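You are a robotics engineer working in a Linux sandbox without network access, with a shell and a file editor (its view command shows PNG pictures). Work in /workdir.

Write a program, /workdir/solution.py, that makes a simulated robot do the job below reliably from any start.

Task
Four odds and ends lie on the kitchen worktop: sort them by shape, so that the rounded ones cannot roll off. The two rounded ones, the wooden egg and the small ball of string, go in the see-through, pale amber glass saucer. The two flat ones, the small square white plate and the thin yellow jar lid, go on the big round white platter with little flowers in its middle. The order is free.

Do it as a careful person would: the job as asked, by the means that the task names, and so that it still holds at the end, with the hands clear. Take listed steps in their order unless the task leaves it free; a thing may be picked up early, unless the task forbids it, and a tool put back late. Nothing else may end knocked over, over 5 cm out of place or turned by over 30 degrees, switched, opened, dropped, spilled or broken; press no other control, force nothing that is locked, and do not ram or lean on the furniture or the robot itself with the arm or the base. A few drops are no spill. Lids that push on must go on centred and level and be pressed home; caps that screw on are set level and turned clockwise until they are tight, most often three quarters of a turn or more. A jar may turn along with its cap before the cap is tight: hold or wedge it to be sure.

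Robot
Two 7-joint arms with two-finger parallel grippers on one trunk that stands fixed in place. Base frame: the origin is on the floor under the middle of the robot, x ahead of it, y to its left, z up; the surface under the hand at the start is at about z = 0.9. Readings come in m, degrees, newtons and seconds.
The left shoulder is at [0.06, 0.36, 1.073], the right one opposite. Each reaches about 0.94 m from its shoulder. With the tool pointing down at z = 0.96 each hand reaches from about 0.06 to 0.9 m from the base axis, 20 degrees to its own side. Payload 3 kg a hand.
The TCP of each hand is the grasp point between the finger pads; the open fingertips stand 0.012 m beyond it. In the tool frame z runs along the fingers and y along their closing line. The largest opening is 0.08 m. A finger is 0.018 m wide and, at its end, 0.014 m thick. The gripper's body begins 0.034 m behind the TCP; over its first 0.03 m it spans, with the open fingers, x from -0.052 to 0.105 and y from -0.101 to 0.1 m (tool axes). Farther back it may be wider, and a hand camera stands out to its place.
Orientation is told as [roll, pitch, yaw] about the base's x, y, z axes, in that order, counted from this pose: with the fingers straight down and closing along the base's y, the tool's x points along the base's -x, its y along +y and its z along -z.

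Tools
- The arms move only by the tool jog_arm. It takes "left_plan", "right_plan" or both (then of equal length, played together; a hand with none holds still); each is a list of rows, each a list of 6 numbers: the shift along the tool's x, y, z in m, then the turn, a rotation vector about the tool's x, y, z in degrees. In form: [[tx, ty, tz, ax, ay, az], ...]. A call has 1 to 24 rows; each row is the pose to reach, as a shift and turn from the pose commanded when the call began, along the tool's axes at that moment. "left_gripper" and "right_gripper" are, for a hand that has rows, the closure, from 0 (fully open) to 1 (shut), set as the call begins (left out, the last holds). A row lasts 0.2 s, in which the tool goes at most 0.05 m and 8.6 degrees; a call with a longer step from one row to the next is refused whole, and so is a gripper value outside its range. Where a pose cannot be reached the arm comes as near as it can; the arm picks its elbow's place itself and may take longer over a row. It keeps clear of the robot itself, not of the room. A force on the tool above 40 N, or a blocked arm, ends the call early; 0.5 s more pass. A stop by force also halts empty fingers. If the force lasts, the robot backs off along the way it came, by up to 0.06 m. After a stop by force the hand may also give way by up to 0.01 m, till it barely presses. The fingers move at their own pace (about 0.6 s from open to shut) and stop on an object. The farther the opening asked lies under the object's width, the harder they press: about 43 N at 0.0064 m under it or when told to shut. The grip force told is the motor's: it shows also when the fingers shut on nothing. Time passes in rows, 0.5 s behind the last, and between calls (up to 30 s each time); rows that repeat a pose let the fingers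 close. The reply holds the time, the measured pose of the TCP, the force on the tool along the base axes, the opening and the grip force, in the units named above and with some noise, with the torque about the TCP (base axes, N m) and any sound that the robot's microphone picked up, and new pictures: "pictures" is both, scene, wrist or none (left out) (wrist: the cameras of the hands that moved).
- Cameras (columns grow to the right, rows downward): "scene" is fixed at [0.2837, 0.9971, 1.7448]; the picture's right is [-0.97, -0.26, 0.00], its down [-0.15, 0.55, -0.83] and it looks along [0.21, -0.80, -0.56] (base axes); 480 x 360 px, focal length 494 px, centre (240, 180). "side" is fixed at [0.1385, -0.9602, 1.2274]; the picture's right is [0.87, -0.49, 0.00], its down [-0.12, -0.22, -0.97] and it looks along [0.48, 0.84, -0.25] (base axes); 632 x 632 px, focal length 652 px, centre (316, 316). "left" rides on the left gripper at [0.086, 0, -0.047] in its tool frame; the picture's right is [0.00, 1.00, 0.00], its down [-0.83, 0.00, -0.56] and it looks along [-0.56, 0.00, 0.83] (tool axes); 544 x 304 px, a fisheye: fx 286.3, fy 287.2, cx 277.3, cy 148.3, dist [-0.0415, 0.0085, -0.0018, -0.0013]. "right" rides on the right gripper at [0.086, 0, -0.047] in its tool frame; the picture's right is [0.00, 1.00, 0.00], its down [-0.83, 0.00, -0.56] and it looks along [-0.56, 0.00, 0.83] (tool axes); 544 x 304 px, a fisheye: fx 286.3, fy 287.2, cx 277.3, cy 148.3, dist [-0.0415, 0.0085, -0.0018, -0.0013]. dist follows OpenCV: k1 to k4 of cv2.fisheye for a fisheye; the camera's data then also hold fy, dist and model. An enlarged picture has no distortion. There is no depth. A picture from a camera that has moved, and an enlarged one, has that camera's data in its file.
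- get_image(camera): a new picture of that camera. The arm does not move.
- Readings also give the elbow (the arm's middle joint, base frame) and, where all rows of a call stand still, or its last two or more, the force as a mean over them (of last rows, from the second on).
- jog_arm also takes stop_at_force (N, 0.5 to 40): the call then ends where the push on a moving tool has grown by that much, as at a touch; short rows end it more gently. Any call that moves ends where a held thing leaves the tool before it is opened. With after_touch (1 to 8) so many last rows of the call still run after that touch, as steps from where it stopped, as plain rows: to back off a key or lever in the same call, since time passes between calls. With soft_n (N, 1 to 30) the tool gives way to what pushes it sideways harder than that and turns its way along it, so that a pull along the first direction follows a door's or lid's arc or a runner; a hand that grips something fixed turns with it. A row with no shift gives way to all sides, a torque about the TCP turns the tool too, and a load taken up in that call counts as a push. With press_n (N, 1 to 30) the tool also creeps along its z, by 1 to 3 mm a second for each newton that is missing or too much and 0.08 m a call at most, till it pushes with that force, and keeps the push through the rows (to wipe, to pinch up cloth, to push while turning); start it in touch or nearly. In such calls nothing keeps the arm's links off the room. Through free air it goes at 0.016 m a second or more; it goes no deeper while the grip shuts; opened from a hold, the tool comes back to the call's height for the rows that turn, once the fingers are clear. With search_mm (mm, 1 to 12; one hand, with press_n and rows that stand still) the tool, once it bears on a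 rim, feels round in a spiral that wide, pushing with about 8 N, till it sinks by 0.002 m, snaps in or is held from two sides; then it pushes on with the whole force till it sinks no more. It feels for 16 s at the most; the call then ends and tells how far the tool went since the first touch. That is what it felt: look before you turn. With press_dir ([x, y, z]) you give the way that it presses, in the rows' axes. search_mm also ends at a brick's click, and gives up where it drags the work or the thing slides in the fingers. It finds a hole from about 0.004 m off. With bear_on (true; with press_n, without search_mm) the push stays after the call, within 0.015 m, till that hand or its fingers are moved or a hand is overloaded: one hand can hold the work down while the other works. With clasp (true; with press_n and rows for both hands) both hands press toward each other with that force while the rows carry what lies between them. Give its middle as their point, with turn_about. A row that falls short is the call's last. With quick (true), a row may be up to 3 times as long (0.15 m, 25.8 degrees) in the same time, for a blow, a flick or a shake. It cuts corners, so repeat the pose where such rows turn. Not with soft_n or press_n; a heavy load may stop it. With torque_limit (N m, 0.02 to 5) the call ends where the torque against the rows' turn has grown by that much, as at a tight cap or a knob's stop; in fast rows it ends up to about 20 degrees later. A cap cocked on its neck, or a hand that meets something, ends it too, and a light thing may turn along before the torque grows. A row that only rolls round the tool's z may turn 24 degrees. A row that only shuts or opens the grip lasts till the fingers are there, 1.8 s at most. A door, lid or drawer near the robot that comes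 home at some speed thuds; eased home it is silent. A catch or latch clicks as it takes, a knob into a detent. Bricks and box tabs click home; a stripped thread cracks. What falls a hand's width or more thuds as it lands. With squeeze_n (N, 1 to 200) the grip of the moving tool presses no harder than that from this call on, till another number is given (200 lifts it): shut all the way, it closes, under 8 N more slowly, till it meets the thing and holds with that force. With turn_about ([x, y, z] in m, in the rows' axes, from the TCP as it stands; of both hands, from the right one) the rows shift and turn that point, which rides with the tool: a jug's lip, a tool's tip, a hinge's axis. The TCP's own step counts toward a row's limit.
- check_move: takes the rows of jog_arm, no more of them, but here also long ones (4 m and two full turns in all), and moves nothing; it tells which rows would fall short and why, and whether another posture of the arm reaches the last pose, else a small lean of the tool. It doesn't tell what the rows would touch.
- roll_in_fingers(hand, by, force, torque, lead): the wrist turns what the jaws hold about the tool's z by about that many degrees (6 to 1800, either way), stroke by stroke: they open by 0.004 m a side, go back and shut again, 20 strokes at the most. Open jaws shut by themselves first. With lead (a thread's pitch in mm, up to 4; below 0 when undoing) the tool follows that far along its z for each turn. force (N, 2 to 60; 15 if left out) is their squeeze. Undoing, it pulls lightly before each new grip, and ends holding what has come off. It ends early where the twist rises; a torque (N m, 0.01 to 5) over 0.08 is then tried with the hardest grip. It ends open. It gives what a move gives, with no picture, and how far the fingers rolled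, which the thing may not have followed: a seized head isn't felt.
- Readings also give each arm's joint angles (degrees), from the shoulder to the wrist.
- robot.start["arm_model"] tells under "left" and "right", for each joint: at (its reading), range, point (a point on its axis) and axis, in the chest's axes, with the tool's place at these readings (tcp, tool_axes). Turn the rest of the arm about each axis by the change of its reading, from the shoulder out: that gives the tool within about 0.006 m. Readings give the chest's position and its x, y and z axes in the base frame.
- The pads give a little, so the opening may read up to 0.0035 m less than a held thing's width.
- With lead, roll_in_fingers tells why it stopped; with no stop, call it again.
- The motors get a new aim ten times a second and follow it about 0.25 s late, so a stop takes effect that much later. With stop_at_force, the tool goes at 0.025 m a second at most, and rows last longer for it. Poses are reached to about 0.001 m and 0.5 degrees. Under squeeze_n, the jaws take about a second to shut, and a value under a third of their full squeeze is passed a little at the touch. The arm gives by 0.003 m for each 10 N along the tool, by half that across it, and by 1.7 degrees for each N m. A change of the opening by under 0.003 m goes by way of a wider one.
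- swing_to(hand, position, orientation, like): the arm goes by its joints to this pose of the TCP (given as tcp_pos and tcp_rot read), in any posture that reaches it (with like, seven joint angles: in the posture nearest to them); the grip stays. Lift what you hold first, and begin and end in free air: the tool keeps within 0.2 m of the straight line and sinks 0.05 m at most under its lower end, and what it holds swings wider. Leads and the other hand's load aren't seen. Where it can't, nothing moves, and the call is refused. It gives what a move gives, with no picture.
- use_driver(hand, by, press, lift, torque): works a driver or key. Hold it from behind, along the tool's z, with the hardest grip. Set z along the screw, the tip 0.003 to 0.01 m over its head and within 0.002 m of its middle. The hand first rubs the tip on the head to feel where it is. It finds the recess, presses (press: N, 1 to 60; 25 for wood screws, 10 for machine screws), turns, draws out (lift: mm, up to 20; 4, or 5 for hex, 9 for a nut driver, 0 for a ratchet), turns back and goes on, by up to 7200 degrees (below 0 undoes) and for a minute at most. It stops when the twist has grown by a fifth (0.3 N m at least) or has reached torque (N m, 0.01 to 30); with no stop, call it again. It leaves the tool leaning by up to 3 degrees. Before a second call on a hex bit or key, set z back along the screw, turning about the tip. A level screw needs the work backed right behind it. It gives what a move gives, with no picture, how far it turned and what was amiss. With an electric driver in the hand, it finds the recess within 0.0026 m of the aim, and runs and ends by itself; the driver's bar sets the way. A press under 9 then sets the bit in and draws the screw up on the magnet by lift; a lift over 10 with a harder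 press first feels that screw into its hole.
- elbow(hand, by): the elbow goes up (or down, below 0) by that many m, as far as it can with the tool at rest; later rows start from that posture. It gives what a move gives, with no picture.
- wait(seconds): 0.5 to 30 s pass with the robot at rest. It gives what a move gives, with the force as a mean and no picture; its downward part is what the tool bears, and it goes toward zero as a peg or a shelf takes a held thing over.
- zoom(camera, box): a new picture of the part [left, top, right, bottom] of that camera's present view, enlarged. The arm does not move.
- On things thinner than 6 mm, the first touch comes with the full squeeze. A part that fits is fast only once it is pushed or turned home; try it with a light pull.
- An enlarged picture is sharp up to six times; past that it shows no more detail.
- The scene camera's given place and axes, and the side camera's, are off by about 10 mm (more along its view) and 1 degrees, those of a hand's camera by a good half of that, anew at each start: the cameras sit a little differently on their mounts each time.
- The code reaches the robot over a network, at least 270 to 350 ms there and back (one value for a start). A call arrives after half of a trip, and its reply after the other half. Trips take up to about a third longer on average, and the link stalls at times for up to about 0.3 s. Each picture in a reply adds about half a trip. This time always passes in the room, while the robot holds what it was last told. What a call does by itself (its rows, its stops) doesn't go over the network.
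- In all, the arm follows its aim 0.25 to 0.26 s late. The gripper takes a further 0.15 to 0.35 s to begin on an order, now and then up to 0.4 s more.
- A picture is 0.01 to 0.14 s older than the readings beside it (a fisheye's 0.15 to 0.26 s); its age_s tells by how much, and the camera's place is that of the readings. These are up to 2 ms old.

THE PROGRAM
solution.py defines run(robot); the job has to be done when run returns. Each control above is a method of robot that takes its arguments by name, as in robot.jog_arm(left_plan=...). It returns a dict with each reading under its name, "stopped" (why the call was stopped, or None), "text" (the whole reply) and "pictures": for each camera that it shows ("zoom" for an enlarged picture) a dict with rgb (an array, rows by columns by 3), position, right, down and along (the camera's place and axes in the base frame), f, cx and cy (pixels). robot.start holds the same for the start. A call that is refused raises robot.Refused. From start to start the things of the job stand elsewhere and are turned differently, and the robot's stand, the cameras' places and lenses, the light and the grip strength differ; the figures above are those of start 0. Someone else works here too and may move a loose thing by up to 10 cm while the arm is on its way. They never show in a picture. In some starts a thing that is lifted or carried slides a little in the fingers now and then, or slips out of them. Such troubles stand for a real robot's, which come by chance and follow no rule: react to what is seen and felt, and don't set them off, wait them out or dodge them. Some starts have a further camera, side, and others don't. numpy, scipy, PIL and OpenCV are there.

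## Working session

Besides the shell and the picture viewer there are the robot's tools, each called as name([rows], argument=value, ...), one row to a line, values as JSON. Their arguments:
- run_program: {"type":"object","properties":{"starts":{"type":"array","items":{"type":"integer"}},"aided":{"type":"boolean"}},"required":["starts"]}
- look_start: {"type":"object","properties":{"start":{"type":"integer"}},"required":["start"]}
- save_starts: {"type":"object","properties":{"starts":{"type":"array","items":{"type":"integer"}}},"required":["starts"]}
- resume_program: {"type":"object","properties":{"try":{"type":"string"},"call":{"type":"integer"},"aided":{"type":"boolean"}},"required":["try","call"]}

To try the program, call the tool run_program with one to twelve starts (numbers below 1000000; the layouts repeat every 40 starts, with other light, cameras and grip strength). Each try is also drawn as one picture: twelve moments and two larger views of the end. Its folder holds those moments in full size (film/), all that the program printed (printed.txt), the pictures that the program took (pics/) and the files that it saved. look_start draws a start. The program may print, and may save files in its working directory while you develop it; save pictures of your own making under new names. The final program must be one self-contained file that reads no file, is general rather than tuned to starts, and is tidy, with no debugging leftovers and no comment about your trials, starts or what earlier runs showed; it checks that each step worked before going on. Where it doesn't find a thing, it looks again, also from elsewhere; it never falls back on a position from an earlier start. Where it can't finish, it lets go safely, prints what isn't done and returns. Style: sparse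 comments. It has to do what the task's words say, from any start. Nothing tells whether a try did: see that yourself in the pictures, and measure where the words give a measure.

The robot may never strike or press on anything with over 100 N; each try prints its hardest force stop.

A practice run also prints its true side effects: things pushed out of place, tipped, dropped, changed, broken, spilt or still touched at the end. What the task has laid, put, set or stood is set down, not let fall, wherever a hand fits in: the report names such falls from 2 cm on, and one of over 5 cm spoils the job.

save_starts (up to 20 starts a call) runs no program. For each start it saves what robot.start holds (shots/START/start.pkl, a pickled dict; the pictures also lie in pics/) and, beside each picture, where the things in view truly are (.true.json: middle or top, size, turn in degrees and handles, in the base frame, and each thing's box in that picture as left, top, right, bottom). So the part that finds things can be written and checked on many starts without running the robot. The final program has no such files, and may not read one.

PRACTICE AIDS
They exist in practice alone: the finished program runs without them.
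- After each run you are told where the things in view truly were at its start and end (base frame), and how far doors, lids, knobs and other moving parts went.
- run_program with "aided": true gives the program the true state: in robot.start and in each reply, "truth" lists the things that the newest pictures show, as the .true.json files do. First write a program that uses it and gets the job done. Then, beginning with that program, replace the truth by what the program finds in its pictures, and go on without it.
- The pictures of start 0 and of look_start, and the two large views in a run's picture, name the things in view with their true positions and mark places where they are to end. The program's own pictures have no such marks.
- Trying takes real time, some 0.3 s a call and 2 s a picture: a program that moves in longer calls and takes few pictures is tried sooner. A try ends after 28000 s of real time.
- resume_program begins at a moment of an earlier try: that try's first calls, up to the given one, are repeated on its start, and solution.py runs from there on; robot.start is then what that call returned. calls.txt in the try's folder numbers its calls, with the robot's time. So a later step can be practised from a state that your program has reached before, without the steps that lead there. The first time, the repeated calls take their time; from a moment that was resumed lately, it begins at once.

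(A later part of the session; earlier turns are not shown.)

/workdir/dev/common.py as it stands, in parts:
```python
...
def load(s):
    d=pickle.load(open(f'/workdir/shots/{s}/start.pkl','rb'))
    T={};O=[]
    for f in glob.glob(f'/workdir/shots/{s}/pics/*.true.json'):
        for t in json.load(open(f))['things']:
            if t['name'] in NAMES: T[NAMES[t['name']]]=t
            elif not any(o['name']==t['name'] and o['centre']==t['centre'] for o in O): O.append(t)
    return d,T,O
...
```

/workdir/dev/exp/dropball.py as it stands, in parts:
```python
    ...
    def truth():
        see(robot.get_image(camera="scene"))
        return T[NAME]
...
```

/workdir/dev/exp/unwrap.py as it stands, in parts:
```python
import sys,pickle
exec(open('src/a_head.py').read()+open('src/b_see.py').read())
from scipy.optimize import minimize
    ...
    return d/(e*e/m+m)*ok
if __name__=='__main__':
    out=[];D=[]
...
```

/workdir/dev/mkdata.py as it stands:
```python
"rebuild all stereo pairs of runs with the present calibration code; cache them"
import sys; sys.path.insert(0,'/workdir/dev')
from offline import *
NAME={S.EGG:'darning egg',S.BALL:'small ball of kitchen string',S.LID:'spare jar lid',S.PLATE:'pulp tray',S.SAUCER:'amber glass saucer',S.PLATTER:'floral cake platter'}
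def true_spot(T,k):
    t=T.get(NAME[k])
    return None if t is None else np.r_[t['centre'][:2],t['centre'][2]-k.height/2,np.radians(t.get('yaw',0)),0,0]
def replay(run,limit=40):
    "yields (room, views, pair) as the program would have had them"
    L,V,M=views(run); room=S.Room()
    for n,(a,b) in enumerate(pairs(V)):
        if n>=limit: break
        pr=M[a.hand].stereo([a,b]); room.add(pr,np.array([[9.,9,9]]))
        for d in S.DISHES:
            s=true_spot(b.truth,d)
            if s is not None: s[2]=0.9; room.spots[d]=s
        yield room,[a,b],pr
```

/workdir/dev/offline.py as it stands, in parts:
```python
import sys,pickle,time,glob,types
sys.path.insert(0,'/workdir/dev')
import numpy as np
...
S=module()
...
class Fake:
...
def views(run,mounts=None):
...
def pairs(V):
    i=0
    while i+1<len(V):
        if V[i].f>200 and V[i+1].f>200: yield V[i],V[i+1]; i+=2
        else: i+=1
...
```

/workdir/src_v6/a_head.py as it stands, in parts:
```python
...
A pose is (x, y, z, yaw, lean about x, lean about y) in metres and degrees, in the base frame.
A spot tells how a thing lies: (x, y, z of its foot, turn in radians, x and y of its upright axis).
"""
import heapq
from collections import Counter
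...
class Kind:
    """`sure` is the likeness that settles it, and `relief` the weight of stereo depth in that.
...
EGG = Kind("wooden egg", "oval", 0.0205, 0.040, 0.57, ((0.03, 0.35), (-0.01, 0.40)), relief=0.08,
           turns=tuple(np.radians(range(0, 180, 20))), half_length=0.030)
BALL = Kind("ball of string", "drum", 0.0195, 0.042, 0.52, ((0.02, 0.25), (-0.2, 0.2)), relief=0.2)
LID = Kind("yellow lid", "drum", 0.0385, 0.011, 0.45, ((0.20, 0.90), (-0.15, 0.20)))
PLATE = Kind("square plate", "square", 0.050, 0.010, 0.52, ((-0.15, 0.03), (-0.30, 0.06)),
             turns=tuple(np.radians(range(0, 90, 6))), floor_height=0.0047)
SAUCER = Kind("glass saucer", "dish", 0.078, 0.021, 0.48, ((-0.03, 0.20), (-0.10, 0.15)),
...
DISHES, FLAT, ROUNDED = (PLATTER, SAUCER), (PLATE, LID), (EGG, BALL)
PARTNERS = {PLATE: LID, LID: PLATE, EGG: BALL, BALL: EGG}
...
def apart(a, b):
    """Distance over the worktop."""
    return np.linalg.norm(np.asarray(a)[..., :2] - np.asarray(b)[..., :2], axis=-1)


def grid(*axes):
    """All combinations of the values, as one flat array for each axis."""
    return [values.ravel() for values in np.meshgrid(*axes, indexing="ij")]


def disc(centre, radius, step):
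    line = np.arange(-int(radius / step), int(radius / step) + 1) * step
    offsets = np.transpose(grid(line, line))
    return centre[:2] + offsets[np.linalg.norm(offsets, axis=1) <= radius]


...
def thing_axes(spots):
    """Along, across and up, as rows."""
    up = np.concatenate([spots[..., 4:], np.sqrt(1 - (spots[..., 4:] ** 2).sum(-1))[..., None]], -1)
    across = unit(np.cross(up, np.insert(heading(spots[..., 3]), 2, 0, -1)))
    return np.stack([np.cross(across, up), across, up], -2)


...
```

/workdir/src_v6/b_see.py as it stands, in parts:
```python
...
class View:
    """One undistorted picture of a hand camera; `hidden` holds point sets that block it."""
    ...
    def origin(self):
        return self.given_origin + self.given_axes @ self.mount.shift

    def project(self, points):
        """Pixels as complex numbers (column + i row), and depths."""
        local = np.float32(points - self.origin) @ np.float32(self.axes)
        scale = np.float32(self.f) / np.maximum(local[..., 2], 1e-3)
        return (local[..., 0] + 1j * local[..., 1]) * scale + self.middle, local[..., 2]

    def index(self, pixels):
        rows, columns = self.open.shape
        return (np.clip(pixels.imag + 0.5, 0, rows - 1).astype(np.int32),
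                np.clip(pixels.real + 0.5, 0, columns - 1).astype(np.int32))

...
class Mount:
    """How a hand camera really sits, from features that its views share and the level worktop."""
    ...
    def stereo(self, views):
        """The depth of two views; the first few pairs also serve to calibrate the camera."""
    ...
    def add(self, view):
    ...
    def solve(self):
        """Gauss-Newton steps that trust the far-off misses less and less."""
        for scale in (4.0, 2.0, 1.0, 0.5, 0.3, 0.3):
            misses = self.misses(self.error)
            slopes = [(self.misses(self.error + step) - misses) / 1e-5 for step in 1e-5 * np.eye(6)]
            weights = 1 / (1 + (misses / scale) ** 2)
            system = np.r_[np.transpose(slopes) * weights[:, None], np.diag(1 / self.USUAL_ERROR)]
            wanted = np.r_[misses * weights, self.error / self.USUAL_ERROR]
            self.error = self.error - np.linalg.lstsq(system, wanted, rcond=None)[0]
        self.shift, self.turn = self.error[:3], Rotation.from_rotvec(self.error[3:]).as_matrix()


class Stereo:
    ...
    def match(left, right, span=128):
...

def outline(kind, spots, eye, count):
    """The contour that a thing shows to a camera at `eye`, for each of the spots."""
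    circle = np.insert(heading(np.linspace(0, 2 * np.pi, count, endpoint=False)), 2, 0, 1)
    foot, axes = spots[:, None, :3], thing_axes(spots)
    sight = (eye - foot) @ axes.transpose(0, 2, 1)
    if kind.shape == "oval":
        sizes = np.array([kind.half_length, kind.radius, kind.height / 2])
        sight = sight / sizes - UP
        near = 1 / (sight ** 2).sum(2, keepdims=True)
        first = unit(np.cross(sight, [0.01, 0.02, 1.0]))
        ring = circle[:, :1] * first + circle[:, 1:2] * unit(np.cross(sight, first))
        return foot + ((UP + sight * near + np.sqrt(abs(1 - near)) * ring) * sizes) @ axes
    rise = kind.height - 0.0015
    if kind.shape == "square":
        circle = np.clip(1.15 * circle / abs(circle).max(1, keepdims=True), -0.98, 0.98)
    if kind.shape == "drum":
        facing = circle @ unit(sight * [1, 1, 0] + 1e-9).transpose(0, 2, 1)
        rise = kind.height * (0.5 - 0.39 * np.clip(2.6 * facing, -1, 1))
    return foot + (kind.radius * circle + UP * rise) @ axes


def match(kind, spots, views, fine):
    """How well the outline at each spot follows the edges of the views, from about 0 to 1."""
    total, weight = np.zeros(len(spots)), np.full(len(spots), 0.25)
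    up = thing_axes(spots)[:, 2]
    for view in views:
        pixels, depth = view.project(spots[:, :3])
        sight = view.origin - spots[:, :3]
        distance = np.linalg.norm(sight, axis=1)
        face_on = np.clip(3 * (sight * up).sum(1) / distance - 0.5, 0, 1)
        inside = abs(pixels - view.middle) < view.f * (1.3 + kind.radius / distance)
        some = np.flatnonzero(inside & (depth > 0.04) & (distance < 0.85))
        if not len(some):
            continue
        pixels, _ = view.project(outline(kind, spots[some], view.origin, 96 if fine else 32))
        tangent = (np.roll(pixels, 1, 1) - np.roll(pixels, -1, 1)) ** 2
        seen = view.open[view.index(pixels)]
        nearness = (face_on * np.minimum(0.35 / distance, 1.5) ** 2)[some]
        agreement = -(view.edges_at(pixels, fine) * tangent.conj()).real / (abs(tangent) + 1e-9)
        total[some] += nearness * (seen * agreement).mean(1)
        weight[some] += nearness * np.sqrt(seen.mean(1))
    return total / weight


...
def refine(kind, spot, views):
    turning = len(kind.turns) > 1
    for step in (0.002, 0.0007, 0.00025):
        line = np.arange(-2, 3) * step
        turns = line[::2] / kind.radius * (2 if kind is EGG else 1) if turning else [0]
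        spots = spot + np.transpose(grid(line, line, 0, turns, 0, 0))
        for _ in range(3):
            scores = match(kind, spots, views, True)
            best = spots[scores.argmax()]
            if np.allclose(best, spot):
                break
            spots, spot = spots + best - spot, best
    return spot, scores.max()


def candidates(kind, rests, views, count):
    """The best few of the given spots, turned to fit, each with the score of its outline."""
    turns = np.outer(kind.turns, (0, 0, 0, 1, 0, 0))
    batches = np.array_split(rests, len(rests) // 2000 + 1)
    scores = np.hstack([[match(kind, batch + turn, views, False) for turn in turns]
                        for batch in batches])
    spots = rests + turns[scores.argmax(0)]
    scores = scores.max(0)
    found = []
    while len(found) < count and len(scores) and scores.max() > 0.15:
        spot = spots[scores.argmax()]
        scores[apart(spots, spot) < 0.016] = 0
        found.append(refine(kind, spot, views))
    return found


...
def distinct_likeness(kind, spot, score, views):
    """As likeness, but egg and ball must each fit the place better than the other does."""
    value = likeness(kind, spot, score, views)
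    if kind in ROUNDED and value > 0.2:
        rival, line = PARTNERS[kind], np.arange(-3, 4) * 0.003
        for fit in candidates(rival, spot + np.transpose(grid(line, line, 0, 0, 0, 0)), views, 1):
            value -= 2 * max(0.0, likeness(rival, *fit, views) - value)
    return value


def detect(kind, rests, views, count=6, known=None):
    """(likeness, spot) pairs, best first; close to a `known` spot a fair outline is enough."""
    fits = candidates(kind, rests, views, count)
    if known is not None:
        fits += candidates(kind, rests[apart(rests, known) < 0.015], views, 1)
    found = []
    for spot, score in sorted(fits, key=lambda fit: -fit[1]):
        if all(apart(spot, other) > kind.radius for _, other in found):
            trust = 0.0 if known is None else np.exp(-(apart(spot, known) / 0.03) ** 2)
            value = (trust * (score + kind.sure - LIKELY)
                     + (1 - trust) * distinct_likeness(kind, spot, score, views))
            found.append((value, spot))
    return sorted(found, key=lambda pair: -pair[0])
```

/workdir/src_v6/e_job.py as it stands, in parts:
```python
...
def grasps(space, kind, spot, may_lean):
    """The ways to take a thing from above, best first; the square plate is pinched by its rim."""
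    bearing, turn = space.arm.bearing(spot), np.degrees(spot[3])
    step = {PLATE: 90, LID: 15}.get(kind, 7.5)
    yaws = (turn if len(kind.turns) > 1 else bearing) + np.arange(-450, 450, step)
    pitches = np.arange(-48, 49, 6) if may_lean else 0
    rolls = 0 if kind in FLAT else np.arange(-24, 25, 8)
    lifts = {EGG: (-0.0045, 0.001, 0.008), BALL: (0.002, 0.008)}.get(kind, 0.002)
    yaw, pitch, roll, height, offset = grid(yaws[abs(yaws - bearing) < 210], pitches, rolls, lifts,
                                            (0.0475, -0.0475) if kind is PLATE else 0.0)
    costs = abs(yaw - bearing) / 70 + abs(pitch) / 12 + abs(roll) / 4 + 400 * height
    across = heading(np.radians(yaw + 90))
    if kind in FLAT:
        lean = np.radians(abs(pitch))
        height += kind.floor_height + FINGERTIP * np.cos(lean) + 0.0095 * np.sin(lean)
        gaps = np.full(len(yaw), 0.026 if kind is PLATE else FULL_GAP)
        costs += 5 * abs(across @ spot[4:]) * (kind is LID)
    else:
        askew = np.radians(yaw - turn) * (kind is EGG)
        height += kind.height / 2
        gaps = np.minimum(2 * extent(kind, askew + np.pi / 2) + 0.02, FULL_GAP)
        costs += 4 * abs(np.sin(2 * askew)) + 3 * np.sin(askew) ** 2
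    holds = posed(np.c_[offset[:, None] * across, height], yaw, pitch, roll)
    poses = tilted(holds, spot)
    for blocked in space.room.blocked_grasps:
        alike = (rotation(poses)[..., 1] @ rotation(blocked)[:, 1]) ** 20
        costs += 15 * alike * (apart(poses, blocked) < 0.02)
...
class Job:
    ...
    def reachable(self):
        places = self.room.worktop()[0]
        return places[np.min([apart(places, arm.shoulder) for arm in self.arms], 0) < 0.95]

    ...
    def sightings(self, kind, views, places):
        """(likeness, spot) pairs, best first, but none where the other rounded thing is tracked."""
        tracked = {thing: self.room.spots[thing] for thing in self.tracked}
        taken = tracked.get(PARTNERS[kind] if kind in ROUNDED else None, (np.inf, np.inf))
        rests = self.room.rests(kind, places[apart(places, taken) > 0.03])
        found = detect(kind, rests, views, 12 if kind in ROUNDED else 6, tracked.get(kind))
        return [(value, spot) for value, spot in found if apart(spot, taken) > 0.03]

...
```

```bash
cd /workdir; cat > dev/exp/balldata.py <<'E'
import sys; sys.path.insert(0,'/workdir/dev')
from mkdata import *
N=NAME[S.BALL]
def samples(run,limit):
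    L,V,M=views(run)
    for h in M: M[h].shift,M[h].turn=L['mounts'][h]
    out=[];i=0
    groups={tuple(d['views']) for d in L['det'] if len(d['views'])<=2 and d['kind']==S.BALL.name}
    for g in sorted(groups):
        t=V[g[-1]].truth.get(N)
        if not t or t['centre'][2]>0.94: continue
        c=np.array(t['centre']); px,dep=V[g[0]].project(c[None])
        if dep[0]<0.05 or abs(px[0]-V[g[0]].middle)>V[g[0]].f*.8 or np.linalg.norm(c-V[g[0]].origin)>0.3: continue
        out.append((run,g,t['tilt'],c,[dict(rgb=V[i].rgb,f=V[i].f,middle=V[i].middle,axes=V[i].axes,origin=V[i].origin,open=V[i].open) for i in g]))
    return out[:limit]
D=[]
for r in sorted(glob.glob('/workdir/runs/021_*')): D+=samples(r.split('/')[-1],12)
for r in sorted(glob.glob('/workdir/runs/014_*')+glob.glob('/workdir/runs/011_start[456]*')): D+=samples(r.split('/')[-1],3)
pickle.dump(D,open('/workdir/dev/cache/ball.pkl','wb'))
print(len(D),sum(45<d[2]<135 for d in D))
E
python3 dev/exp/balldata.py
cat > dev/exp/ballfit.py <<'E'
import sys; sys.path.insert(0,'/workdir/dev')
from offline import *
from dataclasses import replace
UP,unit,heading=S.UP,S.unit,S.heading
def mk(d):
    v=S.View.__new__(S.View); v.rgb,v.f,v.middle,v.given_axes,v.given_origin,v.open=d['rgb'],d['f'],d['middle'],d['axes'],d['origin'],d['open']; v.mount=S.Mount(); v.pair=None
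    return v
D=[(r,g,t,c,[mk(v) for v in V]) for r,g,t,c,V in pickle.load(open('/workdir/dev/cache/ball.pkl','rb'))]
old=S.outline
def frame(spots,eye):
    axes=S.thing_axes(spots); axes=np.where(spots[:,3,None,None]==0,axes,np.roll(axes,-1,1))
    mid=spots[:,None,:3]+UP*0.0205
    return mid,axes,unit((eye-mid)@axes.transpose(0,2,1))
def mink(r,h,c,k):
    def f(kind,spots,eye,count):
        circle=np.insert(heading(np.linspace(0,2*np.pi,count,endpoint=False)),2,0,1)
        mid,axes,sight=frame(spots,eye); side=np.where(sight[...,2:]<0,-1,1)
        facing=circle@unit(sight*[1,1,0]+1e-9).transpose(0,2,1)
        core=(r-c)*circle-side*UP*(h-c)*np.clip(k*facing,-1,1)
        n=side*unit(np.cross(np.roll(core,-1,1)-np.roll(core,1,1),sight))
        return mid+(core+c*n)@axes
    return f
def cham(r,z1,r2,z2,k):
    def f(kind,spots,eye,count):
        circle=np.insert(heading(np.linspace(0,2*np.pi,count,endpoint=False)),2,0,1)
        mid,axes,sight=frame(spots,eye); side=np.where(sight[...,2:]<0,-1,1)
        facing=circle@unit(sight*[1,1,0]+1e-9).transpose(0,2,1)
        tan=abs(sight[...,2:])/np.sqrt(1-sight[...,2:]**2+1e-9)
        u=np.clip((abs(facing)-np.maximum(1/k,(r-r2)/(z2-z1)*tan-0.1))/0.2,0,1)
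        return mid+((r+u*(r2-r))*circle-side*UP*np.clip(k*facing,-1,1)*(z1+u*(z2-z1)))@axes
    return f
def run(name,f,lying=True):
    S.outline=f; up=[];ly=[];err=[]
    for r,g,t,c,V in D:
        is_l=45<t<135
        kind=replace(S.BALL,turns=tuple(np.radians(range(15,181,15))) if is_l and lying else (0.0,))
        rests=np.array([[*p,c[2]-0.0205,0,0,0] for p in S.disc(c,0.009,0.003)])
        fits=S.candidates(kind,rests,V,1)
        sp,sc=fits[0] if fits else (c,0.15)
        (ly if is_l else up).append(sc)
    print(f"{name:40s} upright mean {np.mean(up):.3f} p10 {np.percentile(up,10):.2f} | lying mean {np.mean(ly):.3f} p10 {np.percentile(ly,10):.2f} min {min(ly):.2f}",flush=True)
if __name__=='__main__':
    run('old',old,False)
    run('plain drum',mink(.0195,.0164,1e-5,2.6))
    for r,h,c,k in ((.0195,.021,.008,2.6),(.0195,.021,.011,2.6),(.0195,.021,.008,1.5),(.0195,.020,.008,2.0),(.020,.021,.010,2.0),(.0195,.021,.014,2)): run(f'mink {r} {h} {c} {k}',mink(r,h,c,k))
    for a in ((.0195,.0155,.0125,.021,2.6),(.0195,.0155,.0125,.021,4),(.0195,.0145,.013,.021,3),(.0195,.0165,.0125,.021,3)): run(f'cham {a}',cham(*a))
E
python3 dev/exp/ballfit.py
```

```text
Traceback (most recent call last):
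  File "/workdir/dev/exp/balldata.py", line 18, in <module>
    for r in sorted(glob.glob('/workdir/runs/014_*')+glob.glob('/workdir/runs/011_start[456]*')): D+=samples(r.split('/')[-1],3)
                                                                                                     ~~~~~~~^^^^^^^^^^^^^^^^^^^^
  File "/workdir/dev/exp/balldata.py", line 5, in samples
    L,V,M=views(run)
          ~~~~~^^^^^
  File "/workdir/dev/offline.py", line 30, in views
    L=pickle.load(open(f'/workdir/runs/{run}/log.pkl','rb'))
                  ~~~~^^^^^^^^^^^^^^^^^^^^^^^^^^^^^^^^^^^^^
FileNotFoundError: [Errno 2] No such file or directory: '/workdir/runs/011_start50/log.pkl'
Traceback (most recent call last):
  File "/workdir/dev/exp/ballfit.py", line 8, in <module>
    D=[(r,g,t,c,[mk(v) for v in V]) for r,g,t,c,V in pickle.load(open('/workdir/dev/cache/ball.pkl','rb'))]
                                                                 ~~~~^^^^^^^^^^^^^^^^^^^^^^^^^^^^^^^^^^^^
FileNotFoundError: [Errno 2] No such file or directory: '/workdir/dev/cache/ball.pkl'
```

```bash
cd /workdir; sed -i "s/011_start\[456\]\*/011_start[46]*/" dev/exp/balldata.py; python3 dev/exp/balldata.py && python3 dev/exp/ballfit.py
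```

```text
78 26
old                                      upright mean 0.667 p10 0.60 | lying mean 0.490 p10 0.41 min 0.37
plain drum                               upright mean 0.674 p10 0.61 | lying mean 0.598 p10 0.54 min 0.43
mink 0.0195 0.021 0.008 2.6              upright mean 0.723 p10 0.66 | lying mean 0.638 p10 0.56 min 0.42
mink 0.0195 0.021 0.011 2.6              upright mean 0.748 p10 0.71 | lying mean 0.704 p10 0.63 min 0.52
mink 0.0195 0.021 0.008 1.5              upright mean 0.701 p10 0.64 | lying mean 0.618 p10 0.54 min 0.48
mink 0.0195 0.02 0.008 2.0               upright mean 0.734 p10 0.69 | lying mean 0.670 p10 0.60 min 0.49
mink 0.02 0.021 0.01 2.0                 upright mean 0.738 p10 0.68 | lying mean 0.684 p10 0.58 min 0.49
mink 0.0195 0.021 0.014 2                upright mean 0.682 p10 0.58 | lying mean 0.649 p10 0.57 min 0.51
cham (0.0195, 0.0155, 0.0125, 0.021, 2.6) upright mean 0.705 p10 0.64 | lying mean 0.664 p10 0.59 min 0.48
cham (0.0195, 0.0155, 0.0125, 0.021, 4)  upright mean 0.706 p10 0.64 | lying mean 0.669 p10 0.58 min 0.46
cham (0.0195, 0.0145, 0.013, 0.021, 3)   upright mean 0.731 p10 0.67 | lying mean 0.659 p10 0.54 min 0.46
cham (0.0195, 0.0165, 0.0125, 0.021, 3)  upright mean 0.675 p10 0.62 | lying mean 0.635 p10 0.55 min 0.45
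```

```bash
cd /workdir; cat > dev/exp/ballfit2.py <<'E'
import sys; sys.path.insert(0,'/workdir/dev/exp')
from ballfit import *
for r,h,c,k in ((.0195,.021,.010,2.6),(.0195,.021,.012,2.6),(.0195,.021,.011,4),(.02,.021,.011,2.6),(.02,.021,.012,3),(.0195,.0205,.010,3),(.0195,.0215,.012,3),(.019,.021,.010,3)): run(f'mink {r} {h} {c} {k}',mink(r,h,c,k))
E
python3 dev/exp/ballfit2.py
```

```text
mink 0.0195 0.021 0.01 2.6               upright mean 0.748 p10 0.70 | lying mean 0.698 p10 0.61 min 0.49
mink 0.0195 0.021 0.012 2.6              upright mean 0.734 p10 0.69 | lying mean 0.693 p10 0.63 min 0.54
mink 0.0195 0.021 0.011 4                upright mean 0.755 p10 0.72 | lying mean 0.710 p10 0.63 min 0.51
mink 0.02 0.021 0.011 2.6                upright mean 0.755 p10 0.71 | lying mean 0.711 p10 0.63 min 0.50
mink 0.02 0.021 0.012 3                  upright mean 0.760 p10 0.73 | lying mean 0.713 p10 0.63 min 0.52
mink 0.0195 0.0205 0.01 3                upright mean 0.753 p10 0.72 | lying mean 0.700 p10 0.62 min 0.50
mink 0.0195 0.0215 0.012 3               upright mean 0.748 p10 0.70 | lying mean 0.710 p10 0.61 min 0.52
mink 0.019 0.021 0.01 3                  upright mean 0.733 p10 0.69 | lying mean 0.689 p10 0.61 min 0.50
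```

```bash
cd /workdir; python3 - <<'E'
import re
def sub(f,a,b):
    s=open(f).read(); assert s.count(a)==1,(f,a,s.count(a)); open(f,'w').write(s.replace(a,b))
sub('src/a_head.py','''BALL = Kind("ball of string", "drum", 0.0195, 0.042, 0.52, ((0.02, 0.25), (-0.2, 0.2)), relief=0.2)
''','''BALL = Kind("ball of string", "barrel", 0.020, 0.042, 0.55, ((0.02, 0.25), (-0.2, 0.2)), relief=0.2,
            turns=tuple(np.radians(range(0, 181, 30))))
''')
sub('src/a_head.py','''x and y of its upright axis).
"""''','''x and y of its upright axis).
The ball is a short barrel: at turn 0 it stands, at any other it lies on its side along that turn.
"""''')
s=open('src/b_see.py').read()
a=s.index('def outline(kind'); b=s.index('def match(kind')
s=s[:a]+'''def outline(kind, spots, eye, count):
    """The contour that a thing shows to a camera at `eye`, for each of the spots."""
    circle = np.insert(heading(np.linspace(0, 2 * np.pi, count, endpoint=False)), 2, 0, 1)
    axes = thing_axes(spots)
    middle = spots[:, None, :3] + kind.height / 2 * axes[:, 2:]
    if kind.shape == "barrel":
        axes = np.where(spots[:, 3, None, None] == 0, axes, np.roll(axes, -1, 1))
    return middle + contour(kind, circle, (eye - middle) @ axes.transpose(0, 2, 1)) @ axes


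def contour(kind, circle, sight):
    """The contour in the thing's own axes and from its middle, where the camera is at `sight`."""
    if kind.shape == "oval":
        sizes = np.array([kind.half_length, kind.radius, kind.height / 2])
        sight = sight / sizes
        near = 1 / (sight ** 2).sum(2, keepdims=True)
        first = unit(np.cross(sight, [0.01, 0.02, 1.0]))
        ring = circle[:, :1] * first + circle[:, 1:2] * unit(np.cross(sight, first))
        return (sight * near + np.sqrt(abs(1 - near)) * ring) * sizes
    if kind.shape == "square":
        circle = np.clip(1.15 * circle / abs(circle).max(1, keepdims=True), -0.98, 0.98)
    if kind.shape in ("square", "dish"):
        return kind.radius * circle + UP * (kind.height / 2 - 0.0015)
    sight = sight * np.copysign(1, sight[..., 2:])
    facing = np.clip(2.6 * circle @ unit(sight * [1, 1, 0] + 1e-9).transpose(0, 2, 1), -1, 1)
    if kind.shape == "drum":
        return kind.radius * circle - UP * 0.39 * kind.height * facing
    rounding = 0.6 * kind.radius
    core = (kind.radius - rounding) * circle - UP * (kind.height / 2 - rounding) * facing
    return core + rounding * unit(np.cross(np.roll(core, -1, 1) - np.roll(core, 1, 1), sight))


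'''+s[b:]
open('src/b_see.py','w').write(s)
sub('src/b_see.py','''        rival, line = PARTNERS[kind], np.arange(-3, 4) * 0.003
        for fit in candidates(rival, spot + np.transpose(grid(line, line, 0, 0, 0, 0)), views, 1):
''','''        rival, line = PARTNERS[kind], np.arange(-3, 4) * 0.003
        rests = np.transpose(grid(spot[0] + line, spot[1] + line, spot[2], 0, 0, 0))
        for fit in candidates(rival, rests, views, 1):
''')
sub('src/e_job.py','askew = np.radians(yaw - turn) * (kind is EGG)','askew = np.radians(yaw - turn) * (kind is EGG or turn != 0)')
E
cat > dev/exp/same.py <<'E'
import sys,glob,types,numpy as np
def module(d):
    m=types.ModuleType(d); sys.modules[d]=m
    exec(compile(''.join(open(f).read() for f in sorted(glob.glob(f'/workdir/{d}/*.py'))),d,'exec'),m.__dict__); return m
A,B=module('src_v6'),module('src')
sp=np.array([[.7,.1,.9,.4,.1,-.05],[.6,.2,.905,1.4,0,0]]); eye=np.array([.62,.05,1.08])
for k in ('EGG','LID','PLATE','SAUCER','PLATTER','BALL'): print(k,abs(A.outline(getattr(A,k),sp,eye,32)-B.outline(getattr(B,k),sp,eye,32)).max())
E
python3 dev/exp/same.py
cat > dev/t_round.py <<'E'
"true and best false likeness of egg and ball, replayed from logged pairs"
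import sys; sys.path.insert(0,'/workdir/dev')
from mkdata import *
for run in sys.argv[1:]:
    d,T,O=load(int(run.split('start')[1])%40); J=S.Job(Fake(d))
    L,V,M=views(run); P=list(pairs(V)); res={k:[[],[]] for k in S.ROUNDED}; sv=''
    for n,(a,b) in enumerate(P[:32]):
        pr=M[a.hand].stereo([a,b]); J.room.add(pr,np.array([[9.,9,9]]))
        high=a.given_origin[2]>1.17
        for k in S.DISHES:
            ts=true_spot(b.truth,k)
            if ts is not None: ts[2]=0.9; J.room.spots[k]=ts
        if high and (n+1==len(P) or P[n+1][0].given_origin[2]<1.17) and not sv:
            for k in S.ROUNDED:
                t=time.process_time(); f=J.sightings(k,J.room.views(),J.reachable()); ts=true_spot(b.truth,k)
                sv+=f" {k.name.split()[0]} "+','.join(f"{v:.2f}e{S.apart(s,ts)*1000:.0f}" for v,s in f[:2])+f' {time.process_time()-t:.0f}s'
        elif not high:
            c=a.origin+a.axes[:,2]*(0.92-a.origin[2])/a.axes[2,2]; pl=J.reachable(); pl=pl[S.apart(pl,c)<0.16]
            if not len(pl): continue
            for k in S.ROUNDED:
                ts=true_spot(b.truth,k); f=J.sightings(k,[a,b],pl)
                px,dep=a.project(ts[None,:3])
                tv=[v for v,s in f if S.apart(s,ts)<0.012]; fv=[(v,s) for v,s in f if S.apart(s,ts)>0.025]
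                if S.apart(ts,c)<0.11 and abs(px[0]-a.middle)<a.f*0.7 and ts[2]<0.915: res[k][0].append(round(max(tv or [0]),2))
                if fv: res[k][1].append((round(fv[0][0],2),a.id,np.round(fv[0][1][:2],2).tolist()))
    print(run,'survey',sv)
    for k,(t,f) in res.items(): print('   ',k.name.split()[0],'true',[float(x) for x in sorted(t)[:7]],'false',[(float(a),b,c) for a,b,c in sorted(f)[::-1][:2]],flush=True)
E
(python3 dev/t_round.py 021_start7 021_start36 021_start3 021_start21 014_start41 014_start72 011_start56 > /tmp/r1.txt 2>&1 &) ; timeout 560 python3 dev/t_round.py 021_start14 014_start90 014_start51 014_start53 011_start62 011_start64 011_start48 > /tmp/r2.txt 2>&1; cat /tmp/r1.txt /tmp/r2.txt
```

```text
EGG 1.1102230246251565e-16
LID 1.1102230246251565e-16
PLATE 1.1102230246251565e-16
SAUCER 1.1102230246251565e-16
PLATTER 1.1102230246251565e-16
BALL 0.042269867724563315
021_start7 survey  wooden 0.55e2,0.42e622 12s ball 0.68e2,0.49e306 8s
    wooden true [0.62, 0.67, 0.67, 0.73, 0.73, 0.77, 0.78] false [(0.6, 52, [0.67, -0.19]), (0.48, 40, [0.66, 0.01])]
    ball true [0.0, 0.56, 0.68, 0.7, 0.75, 0.86] false [(0.61, 38, [0.61, -0.14]), (0.58, 54, [0.67, -0.22])]
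021_start36 survey  wooden 0.67e2,0.44e633 11s ball 0.56e607,0.51e317 10s
    wooden true [0.7] false [(0.5, 46, [0.63, 0.01]), (0.43, 28, [0.79, -0.0])]
    ball true [0.41, 0.52, 0.6, 0.61, 0.71, 0.78, 0.81] false [(0.5, 26, [0.8, -0.01]), (0.48, 56, [0.65, 0.01])]
021_start3 survey  wooden 0.60e4,0.37e416 12s ball 0.53e654,0.49e80 11s
    wooden true [0.68] false [(0.49, 24, [0.84, -0.19]), (0.39, 20, [0.98, -0.36])]
    ball true [0.72, 0.8] false [(0.74, 24, [0.83, -0.19]), (0.44, 14, [0.66, -0.21])]
021_start21 survey  wooden 0.72e2,0.41e311 14s ball 0.57e4,0.49e321 12s
    wooden true [] false [(0.45, 22, [0.69, -0.07]), (0.38, 12, [0.76, -0.14])]
    ball true [0.91] false [(0.52, 22, [0.78, -0.18]), (0.46, 14, [0.71, -0.25])]
021_start14 survey  wooden 0.69e4,0.51e636 12s ball 0.61e1,0.52e609 8s
    wooden true [] false [(0.35, 24, [0.8, -0.03]), (0.35, 20, [0.83, -0.15])]
    ball true [0.69, 0.73, 0.73, 0.91] false [(0.77, 22, [0.83, -0.15]), (0.35, 26, [0.68, -0.08])]
014_start90 survey  wooden 0.70e2,0.52e673 12s ball 0.52e638,0.51e284 11s
    wooden true [0.65, 0.77, 0.78, 0.81] false [(0.51, 34, [0.64, 0.41]), (0.5, 43, [0.71, -0.35])]
    ball true [0.81, 0.88] false [(0.54, 18, [0.75, -0.23]), (0.47, 34, [0.66, 0.44])]
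014_start51 survey  wooden 0.54e6,0.41e768 9s ball 0.60e1,0.53e665 8s
    wooden true [0.79, 0.79, 0.8, 0.8, 0.83] false [(0.43, 34, [0.67, -0.05]), (0.4, 22, [0.9, -0.41])]
    ball true [0.82, 0.87, 0.88] false [(0.56, 43, [0.94, -0.37]), (0.54, 36, [0.84, -0.11])]
014_start53 survey  wooden 0.42e657,0.34e633 2s ball 0.63e3,0.31e141 2s
    wooden true [0.7, 0.77, 0.77, 0.8] false [(0.45, 32, [0.69, 0.15]), (0.43, 59, [0.98, -0.37])]
    ball true [0.89, 0.89, 0.93] false [(0.61, 59, [1.02, -0.43]), (0.45, 39, [0.71, -0.21])]
```

```bash
cd /workdir; pkill -f t_round; python3 - <<'E'
def sub(f,a,b):
    s=open(f).read(); assert s.count(a)==1,(f,a,s.count(a)); open(f,'w').write(s.replace(a,b))
sub('src/a_head.py','''The ball is a short barrel: at turn 0 it stands, at any other it lies on its side along that turn.
''','''A turn of 0 marks what is round from above; at any other, the barrel-shaped ball lies on its side.
''')
sub('src/a_head.py','range(0, 180, 20)','range(10, 180, 20)')
sub('src/a_head.py','range(0, 90, 6)','range(3, 90, 6)')
sub('src/b_see.py','''    turning = len(kind.turns) > 1
    for step''','''    for step''')
sub('src/b_see.py','(2 if kind is EGG else 1) if turning else [0]','(2 if kind is EGG else 1) if spot[3] else 0')
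sub('src/b_see.py','''def candidates(kind, rests, views, count):
    """The best few of the given spots, turned to fit, each with the score of its outline."""
    turns = np.outer(kind.turns, (0, 0, 0, 1, 0, 0))
    batches = np.array_split(rests, len(rests) // 2000 + 1)
    scores = np.hstack([[match(kind, batch + turn, views, False) for turn in turns]
                        for batch in batches])
    spots = rests + turns[scores.argmax(0)]
    scores = scores.max(0)
    found = []
''','''def candidates(kind, spots, views, count):
    """The best few of the spots, refined, each with the score of its outline."""
    batches = np.array_split(spots, len(spots) // 2000 + 1)
    scores = np.hstack([match(kind, batch, views, False) for batch in batches])
    found = []
''')
sub('src/b_see.py','''        rests = np.transpose(grid(spot[0] + line, spot[1] + line, spot[2], 0, 0, 0))
        for fit in candidates(rival, rests, views, 1):
''','''        spots = np.transpose(grid(spot[0] + line, spot[1] + line, spot[2], rival.turns, 0, 0))
        for fit in candidates(rival, spots, views, 1):
''')
sub('src/b_see.py','''def detect(kind, rests, views, count=6, known=None):''','''def detect(kind, spots, views, count, known):''')
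sub('src/b_see.py','''    fits = candidates(kind, rests, views, count)
    if known is not None:
        fits += candidates(kind, rests[apart(rests, known) < 0.015], views, 1)
''','''    fits = candidates(kind, spots, views, count)
    if known is not None:
        fits += candidates(kind, spots[apart(spots, known) < 0.015], views, 1)
''')
sub('src/e_job.py','''        found = detect(kind, rests, views, 12 if kind in ROUNDED else 6, tracked.get(kind))
''','''        still_standing = kind is BALL and not self.setbacks[kind]
        spots = np.vstack([rests + (0, 0, 0, turn, 0, 0) for turn in kind.turns
                           if not (turn and still_standing)])
        found = detect(kind, spots, views, 12 if kind in ROUNDED else 6, tracked.get(kind))
''')
sub('src/e_job.py','(turn if len(kind.turns) > 1 else bearing)','(turn or bearing)')
sub('src/e_job.py','(kind is EGG or turn != 0)','(turn != 0)')
sub('dev/offline.py',"if V[i].f>200 and V[i+1].f>200: yield","if V[i].f>200 and V[i+1].f>200 and V[i].hand==V[i+1].hand and V[i+1].call-V[i].call==2: yield")
s=open('dev/t_round.py').read()
s=s.replace("""            for k in S.ROUNDED:
                ts=true_spot(b.truth,k); f=J.sightings(k,[a,b],pl)
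""","""            for k,gate in res:
                J.setbacks[k]=gate
                ts=true_spot(b.truth,k); f=J.sightings(k,[a,b],pl); J.setbacks[k]=0
                if k is S.BALL and not gate and 45<b.truth[NAME[k]]['tilt']<135: f=[(v,s) for v,s in f if S.apart(s,ts)>0.025]; ts[2]=1
""").replace("res={k:[[],[]] for k in S.ROUNDED}","res={k:[[],[]] for k in ((S.EGG,0),(S.BALL,0),(S.BALL,1))}").replace("res[k][","res[k,gate][").replace("for k,(t,f) in res.items(): print('   ',k.name.split()[0],","for (k,g),(t,f) in res.items(): print('   ',k.name.split()[0],g,")
open('dev/t_round.py','w').write(s)
E
(python3 dev/t_round.py 021_start7 021_start36 021_start3 021_start21 014_start41 014_start72 011_start56 > /tmp/r1.txt 2>&1 &) ; (python3 dev/t_round.py 021_start14 014_start90 014_start51 014_start53 011_start62 011_start64 011_start48 > /tmp/r2.txt 2>&1 &); sleep 570; cat /tmp/r1.txt /tmp/r2.txt
```

```text
021_start7 survey  wooden 0.55e2,0.43e623 12s ball 0.68e2,0.44e641 3s
    wooden 0 true [0.69, 0.7, 0.74, 0.76, 0.78, 0.78, 0.78] false [(0.77, 51, [0.67, -0.19]), (0.73, 53, [0.67, -0.19])]
    ball 0 true [0.88] false [(0.4, 23, [0.73, -0.2]), (0.39, 51, [0.52, -0.09])]
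    ball 1 true [0.61, 0.63, 0.72, 0.77, 0.78, 0.8, 0.82] false [(0.51, 23, [0.72, -0.2]), (0.51, 12, [0.67, -0.18])]
021_start36 survey  wooden 0.67e2,0.44e633 16s ball 0.52e1,0.49e609 4s
    wooden 0 true [0.71] false [(0.5, 46, [0.63, 0.01]), (0.39, 40, [0.78, 0.02])]
    ball 0 true [0.84, 0.91] false [(0.39, 48, [0.65, -0.07]), (0.34, 52, [0.86, -0.01])]
    ball 1 true [0.52, 0.61, 0.61, 0.78, 0.8, 0.84, 0.84] false [(0.48, 56, [0.65, 0.01]), (0.45, 18, [0.69, -0.23])]
021_start3 survey  wooden 0.60e4,0.38e647 10s ball 0.55e1,0.42e653 2s
    wooden 0 true [] false [(0.39, 20, [0.98, -0.36]), (0.37, 14, [0.66, -0.21])]
    ball 0 true [0.72, 0.8] false [(0.34, 16, [0.99, -0.16]), (0.25, 18, [0.99, -0.16])]
    ball 1 true [0.72, 0.8, 0.8] false [(0.47, 25, [0.63, -0.19]), (0.44, 14, [0.66, -0.21])]
021_start21 survey  wooden 0.72e3,0.41e312 12s ball 0.57e4,0.34e329 3s
    wooden 0 true [] false [(0.39, 12, [0.76, -0.14]), (0.32, 20, [0.78, -0.19])]
    ball 0 true [0.91] false [(0.27, 14, [0.7, -0.24]), (0.21, 20, [0.95, -0.31])]
    ball 1 true [0.77, 0.91] false [(0.46, 14, [0.71, -0.25]), (0.38, 23, [0.83, 0.06])]
014_start41 survey  wooden 0.67e1,0.41e306 7s ball 0.61e3,0.24e507 2s
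    wooden 0 true [0.6, 0.6, 0.71, 0.77] false [(0.41, 48, [0.95, 0.44]), (0.41, 23, [0.31, 0.62])]
    ball 0 true [0.77, 0.87, 0.88] false [(0.45, 12, [0.68, 0.05]), (0.42, 25, [0.91, 0.55])]
    ball 1 true [0.77, 0.87, 0.88] false [(0.5, 12, [0.69, 0.05]), (0.45, 21, [0.72, 0.14])]
014_start72 survey  wooden 0.59e3,0.38e633 7s ball 0.67e1,0.45e631 2s
    wooden 0 true [0.75, 0.77, 0.78, 0.79] false [(0.48, 28, [0.92, -0.16]), (0.48, 24, [0.71, 0.44])]
    ball 0 true [0.73, 0.78, 0.8, 0.81, 0.83, 0.87, 0.91] false [(0.35, 31, [0.69, -0.31]), (0.3, 24, [0.66, 0.13])]
    ball 1 true [0.73, 0.78, 0.78, 0.8, 0.81, 0.83, 0.87] false [(0.5, 24, [0.71, 0.44]), (0.42, 43, [0.7, 0.06])]
021_start14 survey  wooden 0.69e4,0.51e635 12s ball 0.61e1,0.25e609 3s
    wooden 0 true [] false [(0.34, 23, [0.8, -0.03]), (0.34, 20, [0.8, -0.01])]
    ball 0 true [0.91] false [(0.44, 25, [0.61, -0.17]), (0.27, 29, [0.85, 0.05])]
    ball 1 true [0.68, 0.73, 0.79, 0.91] false [(0.56, 25, [0.61, -0.17]), (0.39, 23, [0.81, -0.1])]
014_start90 survey  wooden 0.70e2,0.52e673 13s ball 0.45e5,0.34e638 3s
    wooden 0 true [0.65, 0.77, 0.79, 0.82] false [(0.51, 43, [0.71, -0.35]), (0.44, 33, [0.64, 0.41])]
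    ball 0 true [0.81, 0.88] false [(0.46, 33, [0.66, 0.44]), (0.4, 18, [0.75, -0.23])]
    ball 1 true [0.81, 0.88] false [(0.46, 33, [0.66, 0.44]), (0.4, 18, [0.75, -0.23])]
014_start51 survey  wooden 0.54e6,0.41e768 13s ball 0.60e1,0.48e123 3s
    wooden 0 true [0.78, 0.78, 0.8, 0.8, 0.83] false [(0.41, 33, [0.67, -0.07]), (0.4, 22, [0.9, -0.41])]
    ball 0 true [0.78, 0.82, 0.87, 0.87] false [(0.36, 43, [0.94, -0.37]), (0.32, 45, [0.92, -0.53])]
    ball 1 true [0.78, 0.82, 0.87, 0.87] false [(0.54, 43, [0.94, -0.37]), (0.51, 45, [0.94, -0.37])]
014_start53 survey  wooden 0.42e657,0.34e633 1s ball 0.60e2,0.22e637 0s
    wooden 0 true [0.7, 0.77, 0.77, 0.8] false [(0.42, 59, [0.98, -0.37]), (0.41, 57, [0.99, -0.36])]
    ball 0 true [0.72, 0.88, 0.89, 0.94] false [(0.51, 59, [1.02, -0.43]), (0.39, 47, [0.98, -0.35])]
    ball 1 true [0.66, 0.88, 0.89, 0.94] false [(0.63, 59, [1.02, -0.43]), (0.48, 55, [1.02, -0.43])]
011_start62 survey  wooden 0.53e2,0.49e773 10s ball 0.67e2,0.49e667 2s
    wooden 0 true [0.78, 0.86, 0.86] false [(0.35, 46, [0.74, -0.61]), (0.35, 22, [0.73, -0.61])]
    ball 0 true [0.9, 0.91, 0.95] false [(0.41, 40, [0.73, -0.35]), (0.32, 32, [0.9, -0.32])]
    ball 1 true [0.81, 0.9, 0.95] false [(0.56, 32, [0.9, -0.32]), (0.52, 40, [0.73, -0.35])]
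011_start64 survey  wooden 0.64e1,0.35e487 8s ball 0.54e3,0.11e470 2s
    wooden 0 true [0.77, 0.79, 0.82, 0.86] false [(0.47, 22, [0.14, 0.78]), (0.39, 16, [0.45, 0.28])]
    ball 0 true [0.66, 0.75, 0.81, 0.88] false [(0.44, 30, [0.73, 0.22]), (0.32, 22, [0.16, 0.84])]
    ball 1 true [0.66, 0.75, 0.81, 0.88] false [(0.44, 30, [0.73, 0.22]), (0.42, 42, [0.65, 0.07])]
```

```bash
cd /workdir; sed -i 's/"barrel", 0.020, 0.042, 0.55,/"barrel", 0.020, 0.042, 0.57,/' src/a_head.py; grep -n -B22 -A3 "met something" runs/014_start90/trace.txt | sed 's/ tint \[[^]]*\]//' | cut -c1-150; python3 - <<'E'
import pickle
L=pickle.load(open('/workdir/runs/014_start90/log.pkl','rb'))
last=None
for i,v in enumerate(L['views']):
    t=v['truth'].get('spare jar lid')
    if t and t['centre']!=last: last=t['centre']; print(i,v['call'],last,t['tilt'])
E
```

```text
72-   #100 t222.5 l n6 [0.5709, 0.2929, 0.9304] [0.1, -0.4, -7.4] gap 0.08 0.1 F [-0.2, 0.9, 0.5]  
73-   #101 t224.7 l n12 [0.5704, 0.2924, 0.9232] [0.0, -0.3, -7.5] gap 0.08 0.0 F [-0.5, -0.7, 0.0] {'t_force': 3.5} row 6  TOUCH
74-   #102 t226.2 l n3 [0.5706, 0.2925, 0.9288] [0.1, -0.4, -7.4] gap 0.08 0.1 F [0.1, -0.4, 0.2]  
75-   #103 t227.7 l n3 [0.5708, 0.2949, 0.9297] [0.1, -0.4, -7.4] gap 0.08 0.0 F [0.2, -0.3, 0.8]  
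76-   #104 t229.8 l n12 [0.5707, 0.2947, 0.9233] [0.0, -0.3, -7.5] gap 0.08 0.2 F [0.6, 0.1, 1.0] {'t_force': 3.5} row 6  TOUCH
77-   #105 t231.3 l n3 [0.5708, 0.2946, 0.928] [0.1, -0.4, -7.4] gap 0.08 0.2 F [-0.3, -0.5, -0.6]  
78-   #106 t232.8 l n3 [0.5706, 0.292, 0.93] [0.1, -0.4, -7.5] gap 0.08 0.0 F [0.3, 0.2, -0.1]  
79-   #107 t234.8 l n12 [0.5706, 0.2923, 0.9231] [0.0, -0.3, -7.5] gap 0.08 0.0 F [0.4, 0.3, -0.1] {'t_force': 3.5} row 6  TOUCH
80-   #108 t236.3 l n3 [0.5706, 0.2921, 0.9286] [0.1, -0.4, -7.4] gap 0.08 0.1 F [-0.3, 0.2, 0.4]  
81-   #109 t237.9 l n3 [0.5711, 0.2959, 0.9295] [0.1, -0.4, -7.4] gap 0.08 0.0 F [-0.5, 1.0, -0.5]  
82-   #110 t240.0 l n12 [0.5707, 0.2959, 0.9232] [0.0, -0.3, -7.4] gap 0.08 0.1 F [0.4, 0.9, 0.6] {'t_force': 3.5} row 6  TOUCH
83-   #111 t241.5 l n3 [0.571, 0.2957, 0.9286] [0.1, -0.4, -7.4] gap 0.08 0.0 F [-0.3, -0.3, 0.3]  
84-   #112 t243.0 l n3 [0.57, 0.2907, 0.93] [0.1, -0.4, -7.5] gap 0.08 0.0 F [-1.0, 0.4, 0.8]  
85-   #113 t245.2 l n12 [0.5701, 0.2904, 0.9233] [0.0, -0.3, -7.5] gap 0.08 0.1 F [-0.4, -0.3, -0.4] {'t_force': 3.5} row 6  TOUCH
86-   #114 t246.7 l n3 [0.5703, 0.2906, 0.928] [0.1, -0.4, -7.4] gap 0.08 0.0 F [-0.3, -0.4, -0.1]  
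87-   #115 t248.2 l n3 [0.5717, 0.2971, 0.9307] [0.1, -0.4, -7.4] gap 0.08 0.1 F [0.6, 0.0, -0.1]  
88-   #116 t250.2 l n12 [0.5709, 0.297, 0.9232] [0.0, -0.3, -7.5] gap 0.08 0.0 F [0.0, -0.4, -0.3] {'t_force': 3.5} row 6  TOUCH
89-   #117 t251.7 l n3 [0.571, 0.297, 0.9284] [0.1, -0.4, -7.4] gap 0.08 0.1 F [-0.1, -0.2, 0.3]  
90-   #118 t253.3 l n3 [0.5712, 0.2894, 0.9295] [0.1, -0.4, -7.5] gap 0.08 0.1 F [-0.6, -0.5, -0.4]  
91-   #119 t255.3 l n12 [0.5709, 0.2892, 0.9234] [0.0, -0.3, -7.5] gap 0.08 0.0 F [-0.4, 0.7, -0.2] {'t_force': 3.5} row 6  TOUCH
92-   #120 t256.9 l n3 [0.5709, 0.2894, 0.9285] [0.1, -0.4, -7.4] gap 0.08 0.1 F [-0.4, 0.1, 0.5]  
93-   #121 t259.2 l n7 [0.5719, 0.2946, 0.9686] [0.1, -0.4, -7.4] gap 0.08 0.1 F [-0.2, 0.5, 0.2]  
94:SETBACK the hand met something on its way down to the yellow lid
95-let_go @121 t259.2 
96-transfer @121 t259.2 yellow lid level 0.9000 l[5.9, 0.3, 0.8] r[-2.9, 5.2, -4.3]
97-   #123 t262.8 l n11 [0.6105, 0.2896, 1.0203] [0.0, -0.3, 32.8] gap 0.08 0.2 F [0.1, -0.8, 0.0]  
0 1 [0.571, 0.293, 0.905] 0
33 124 [0.584, 0.216, 0.905] 0
38 148 [0.704, -0.371, 0.951] 0
39 154 [0.704, -0.371, 0.911] 0
```

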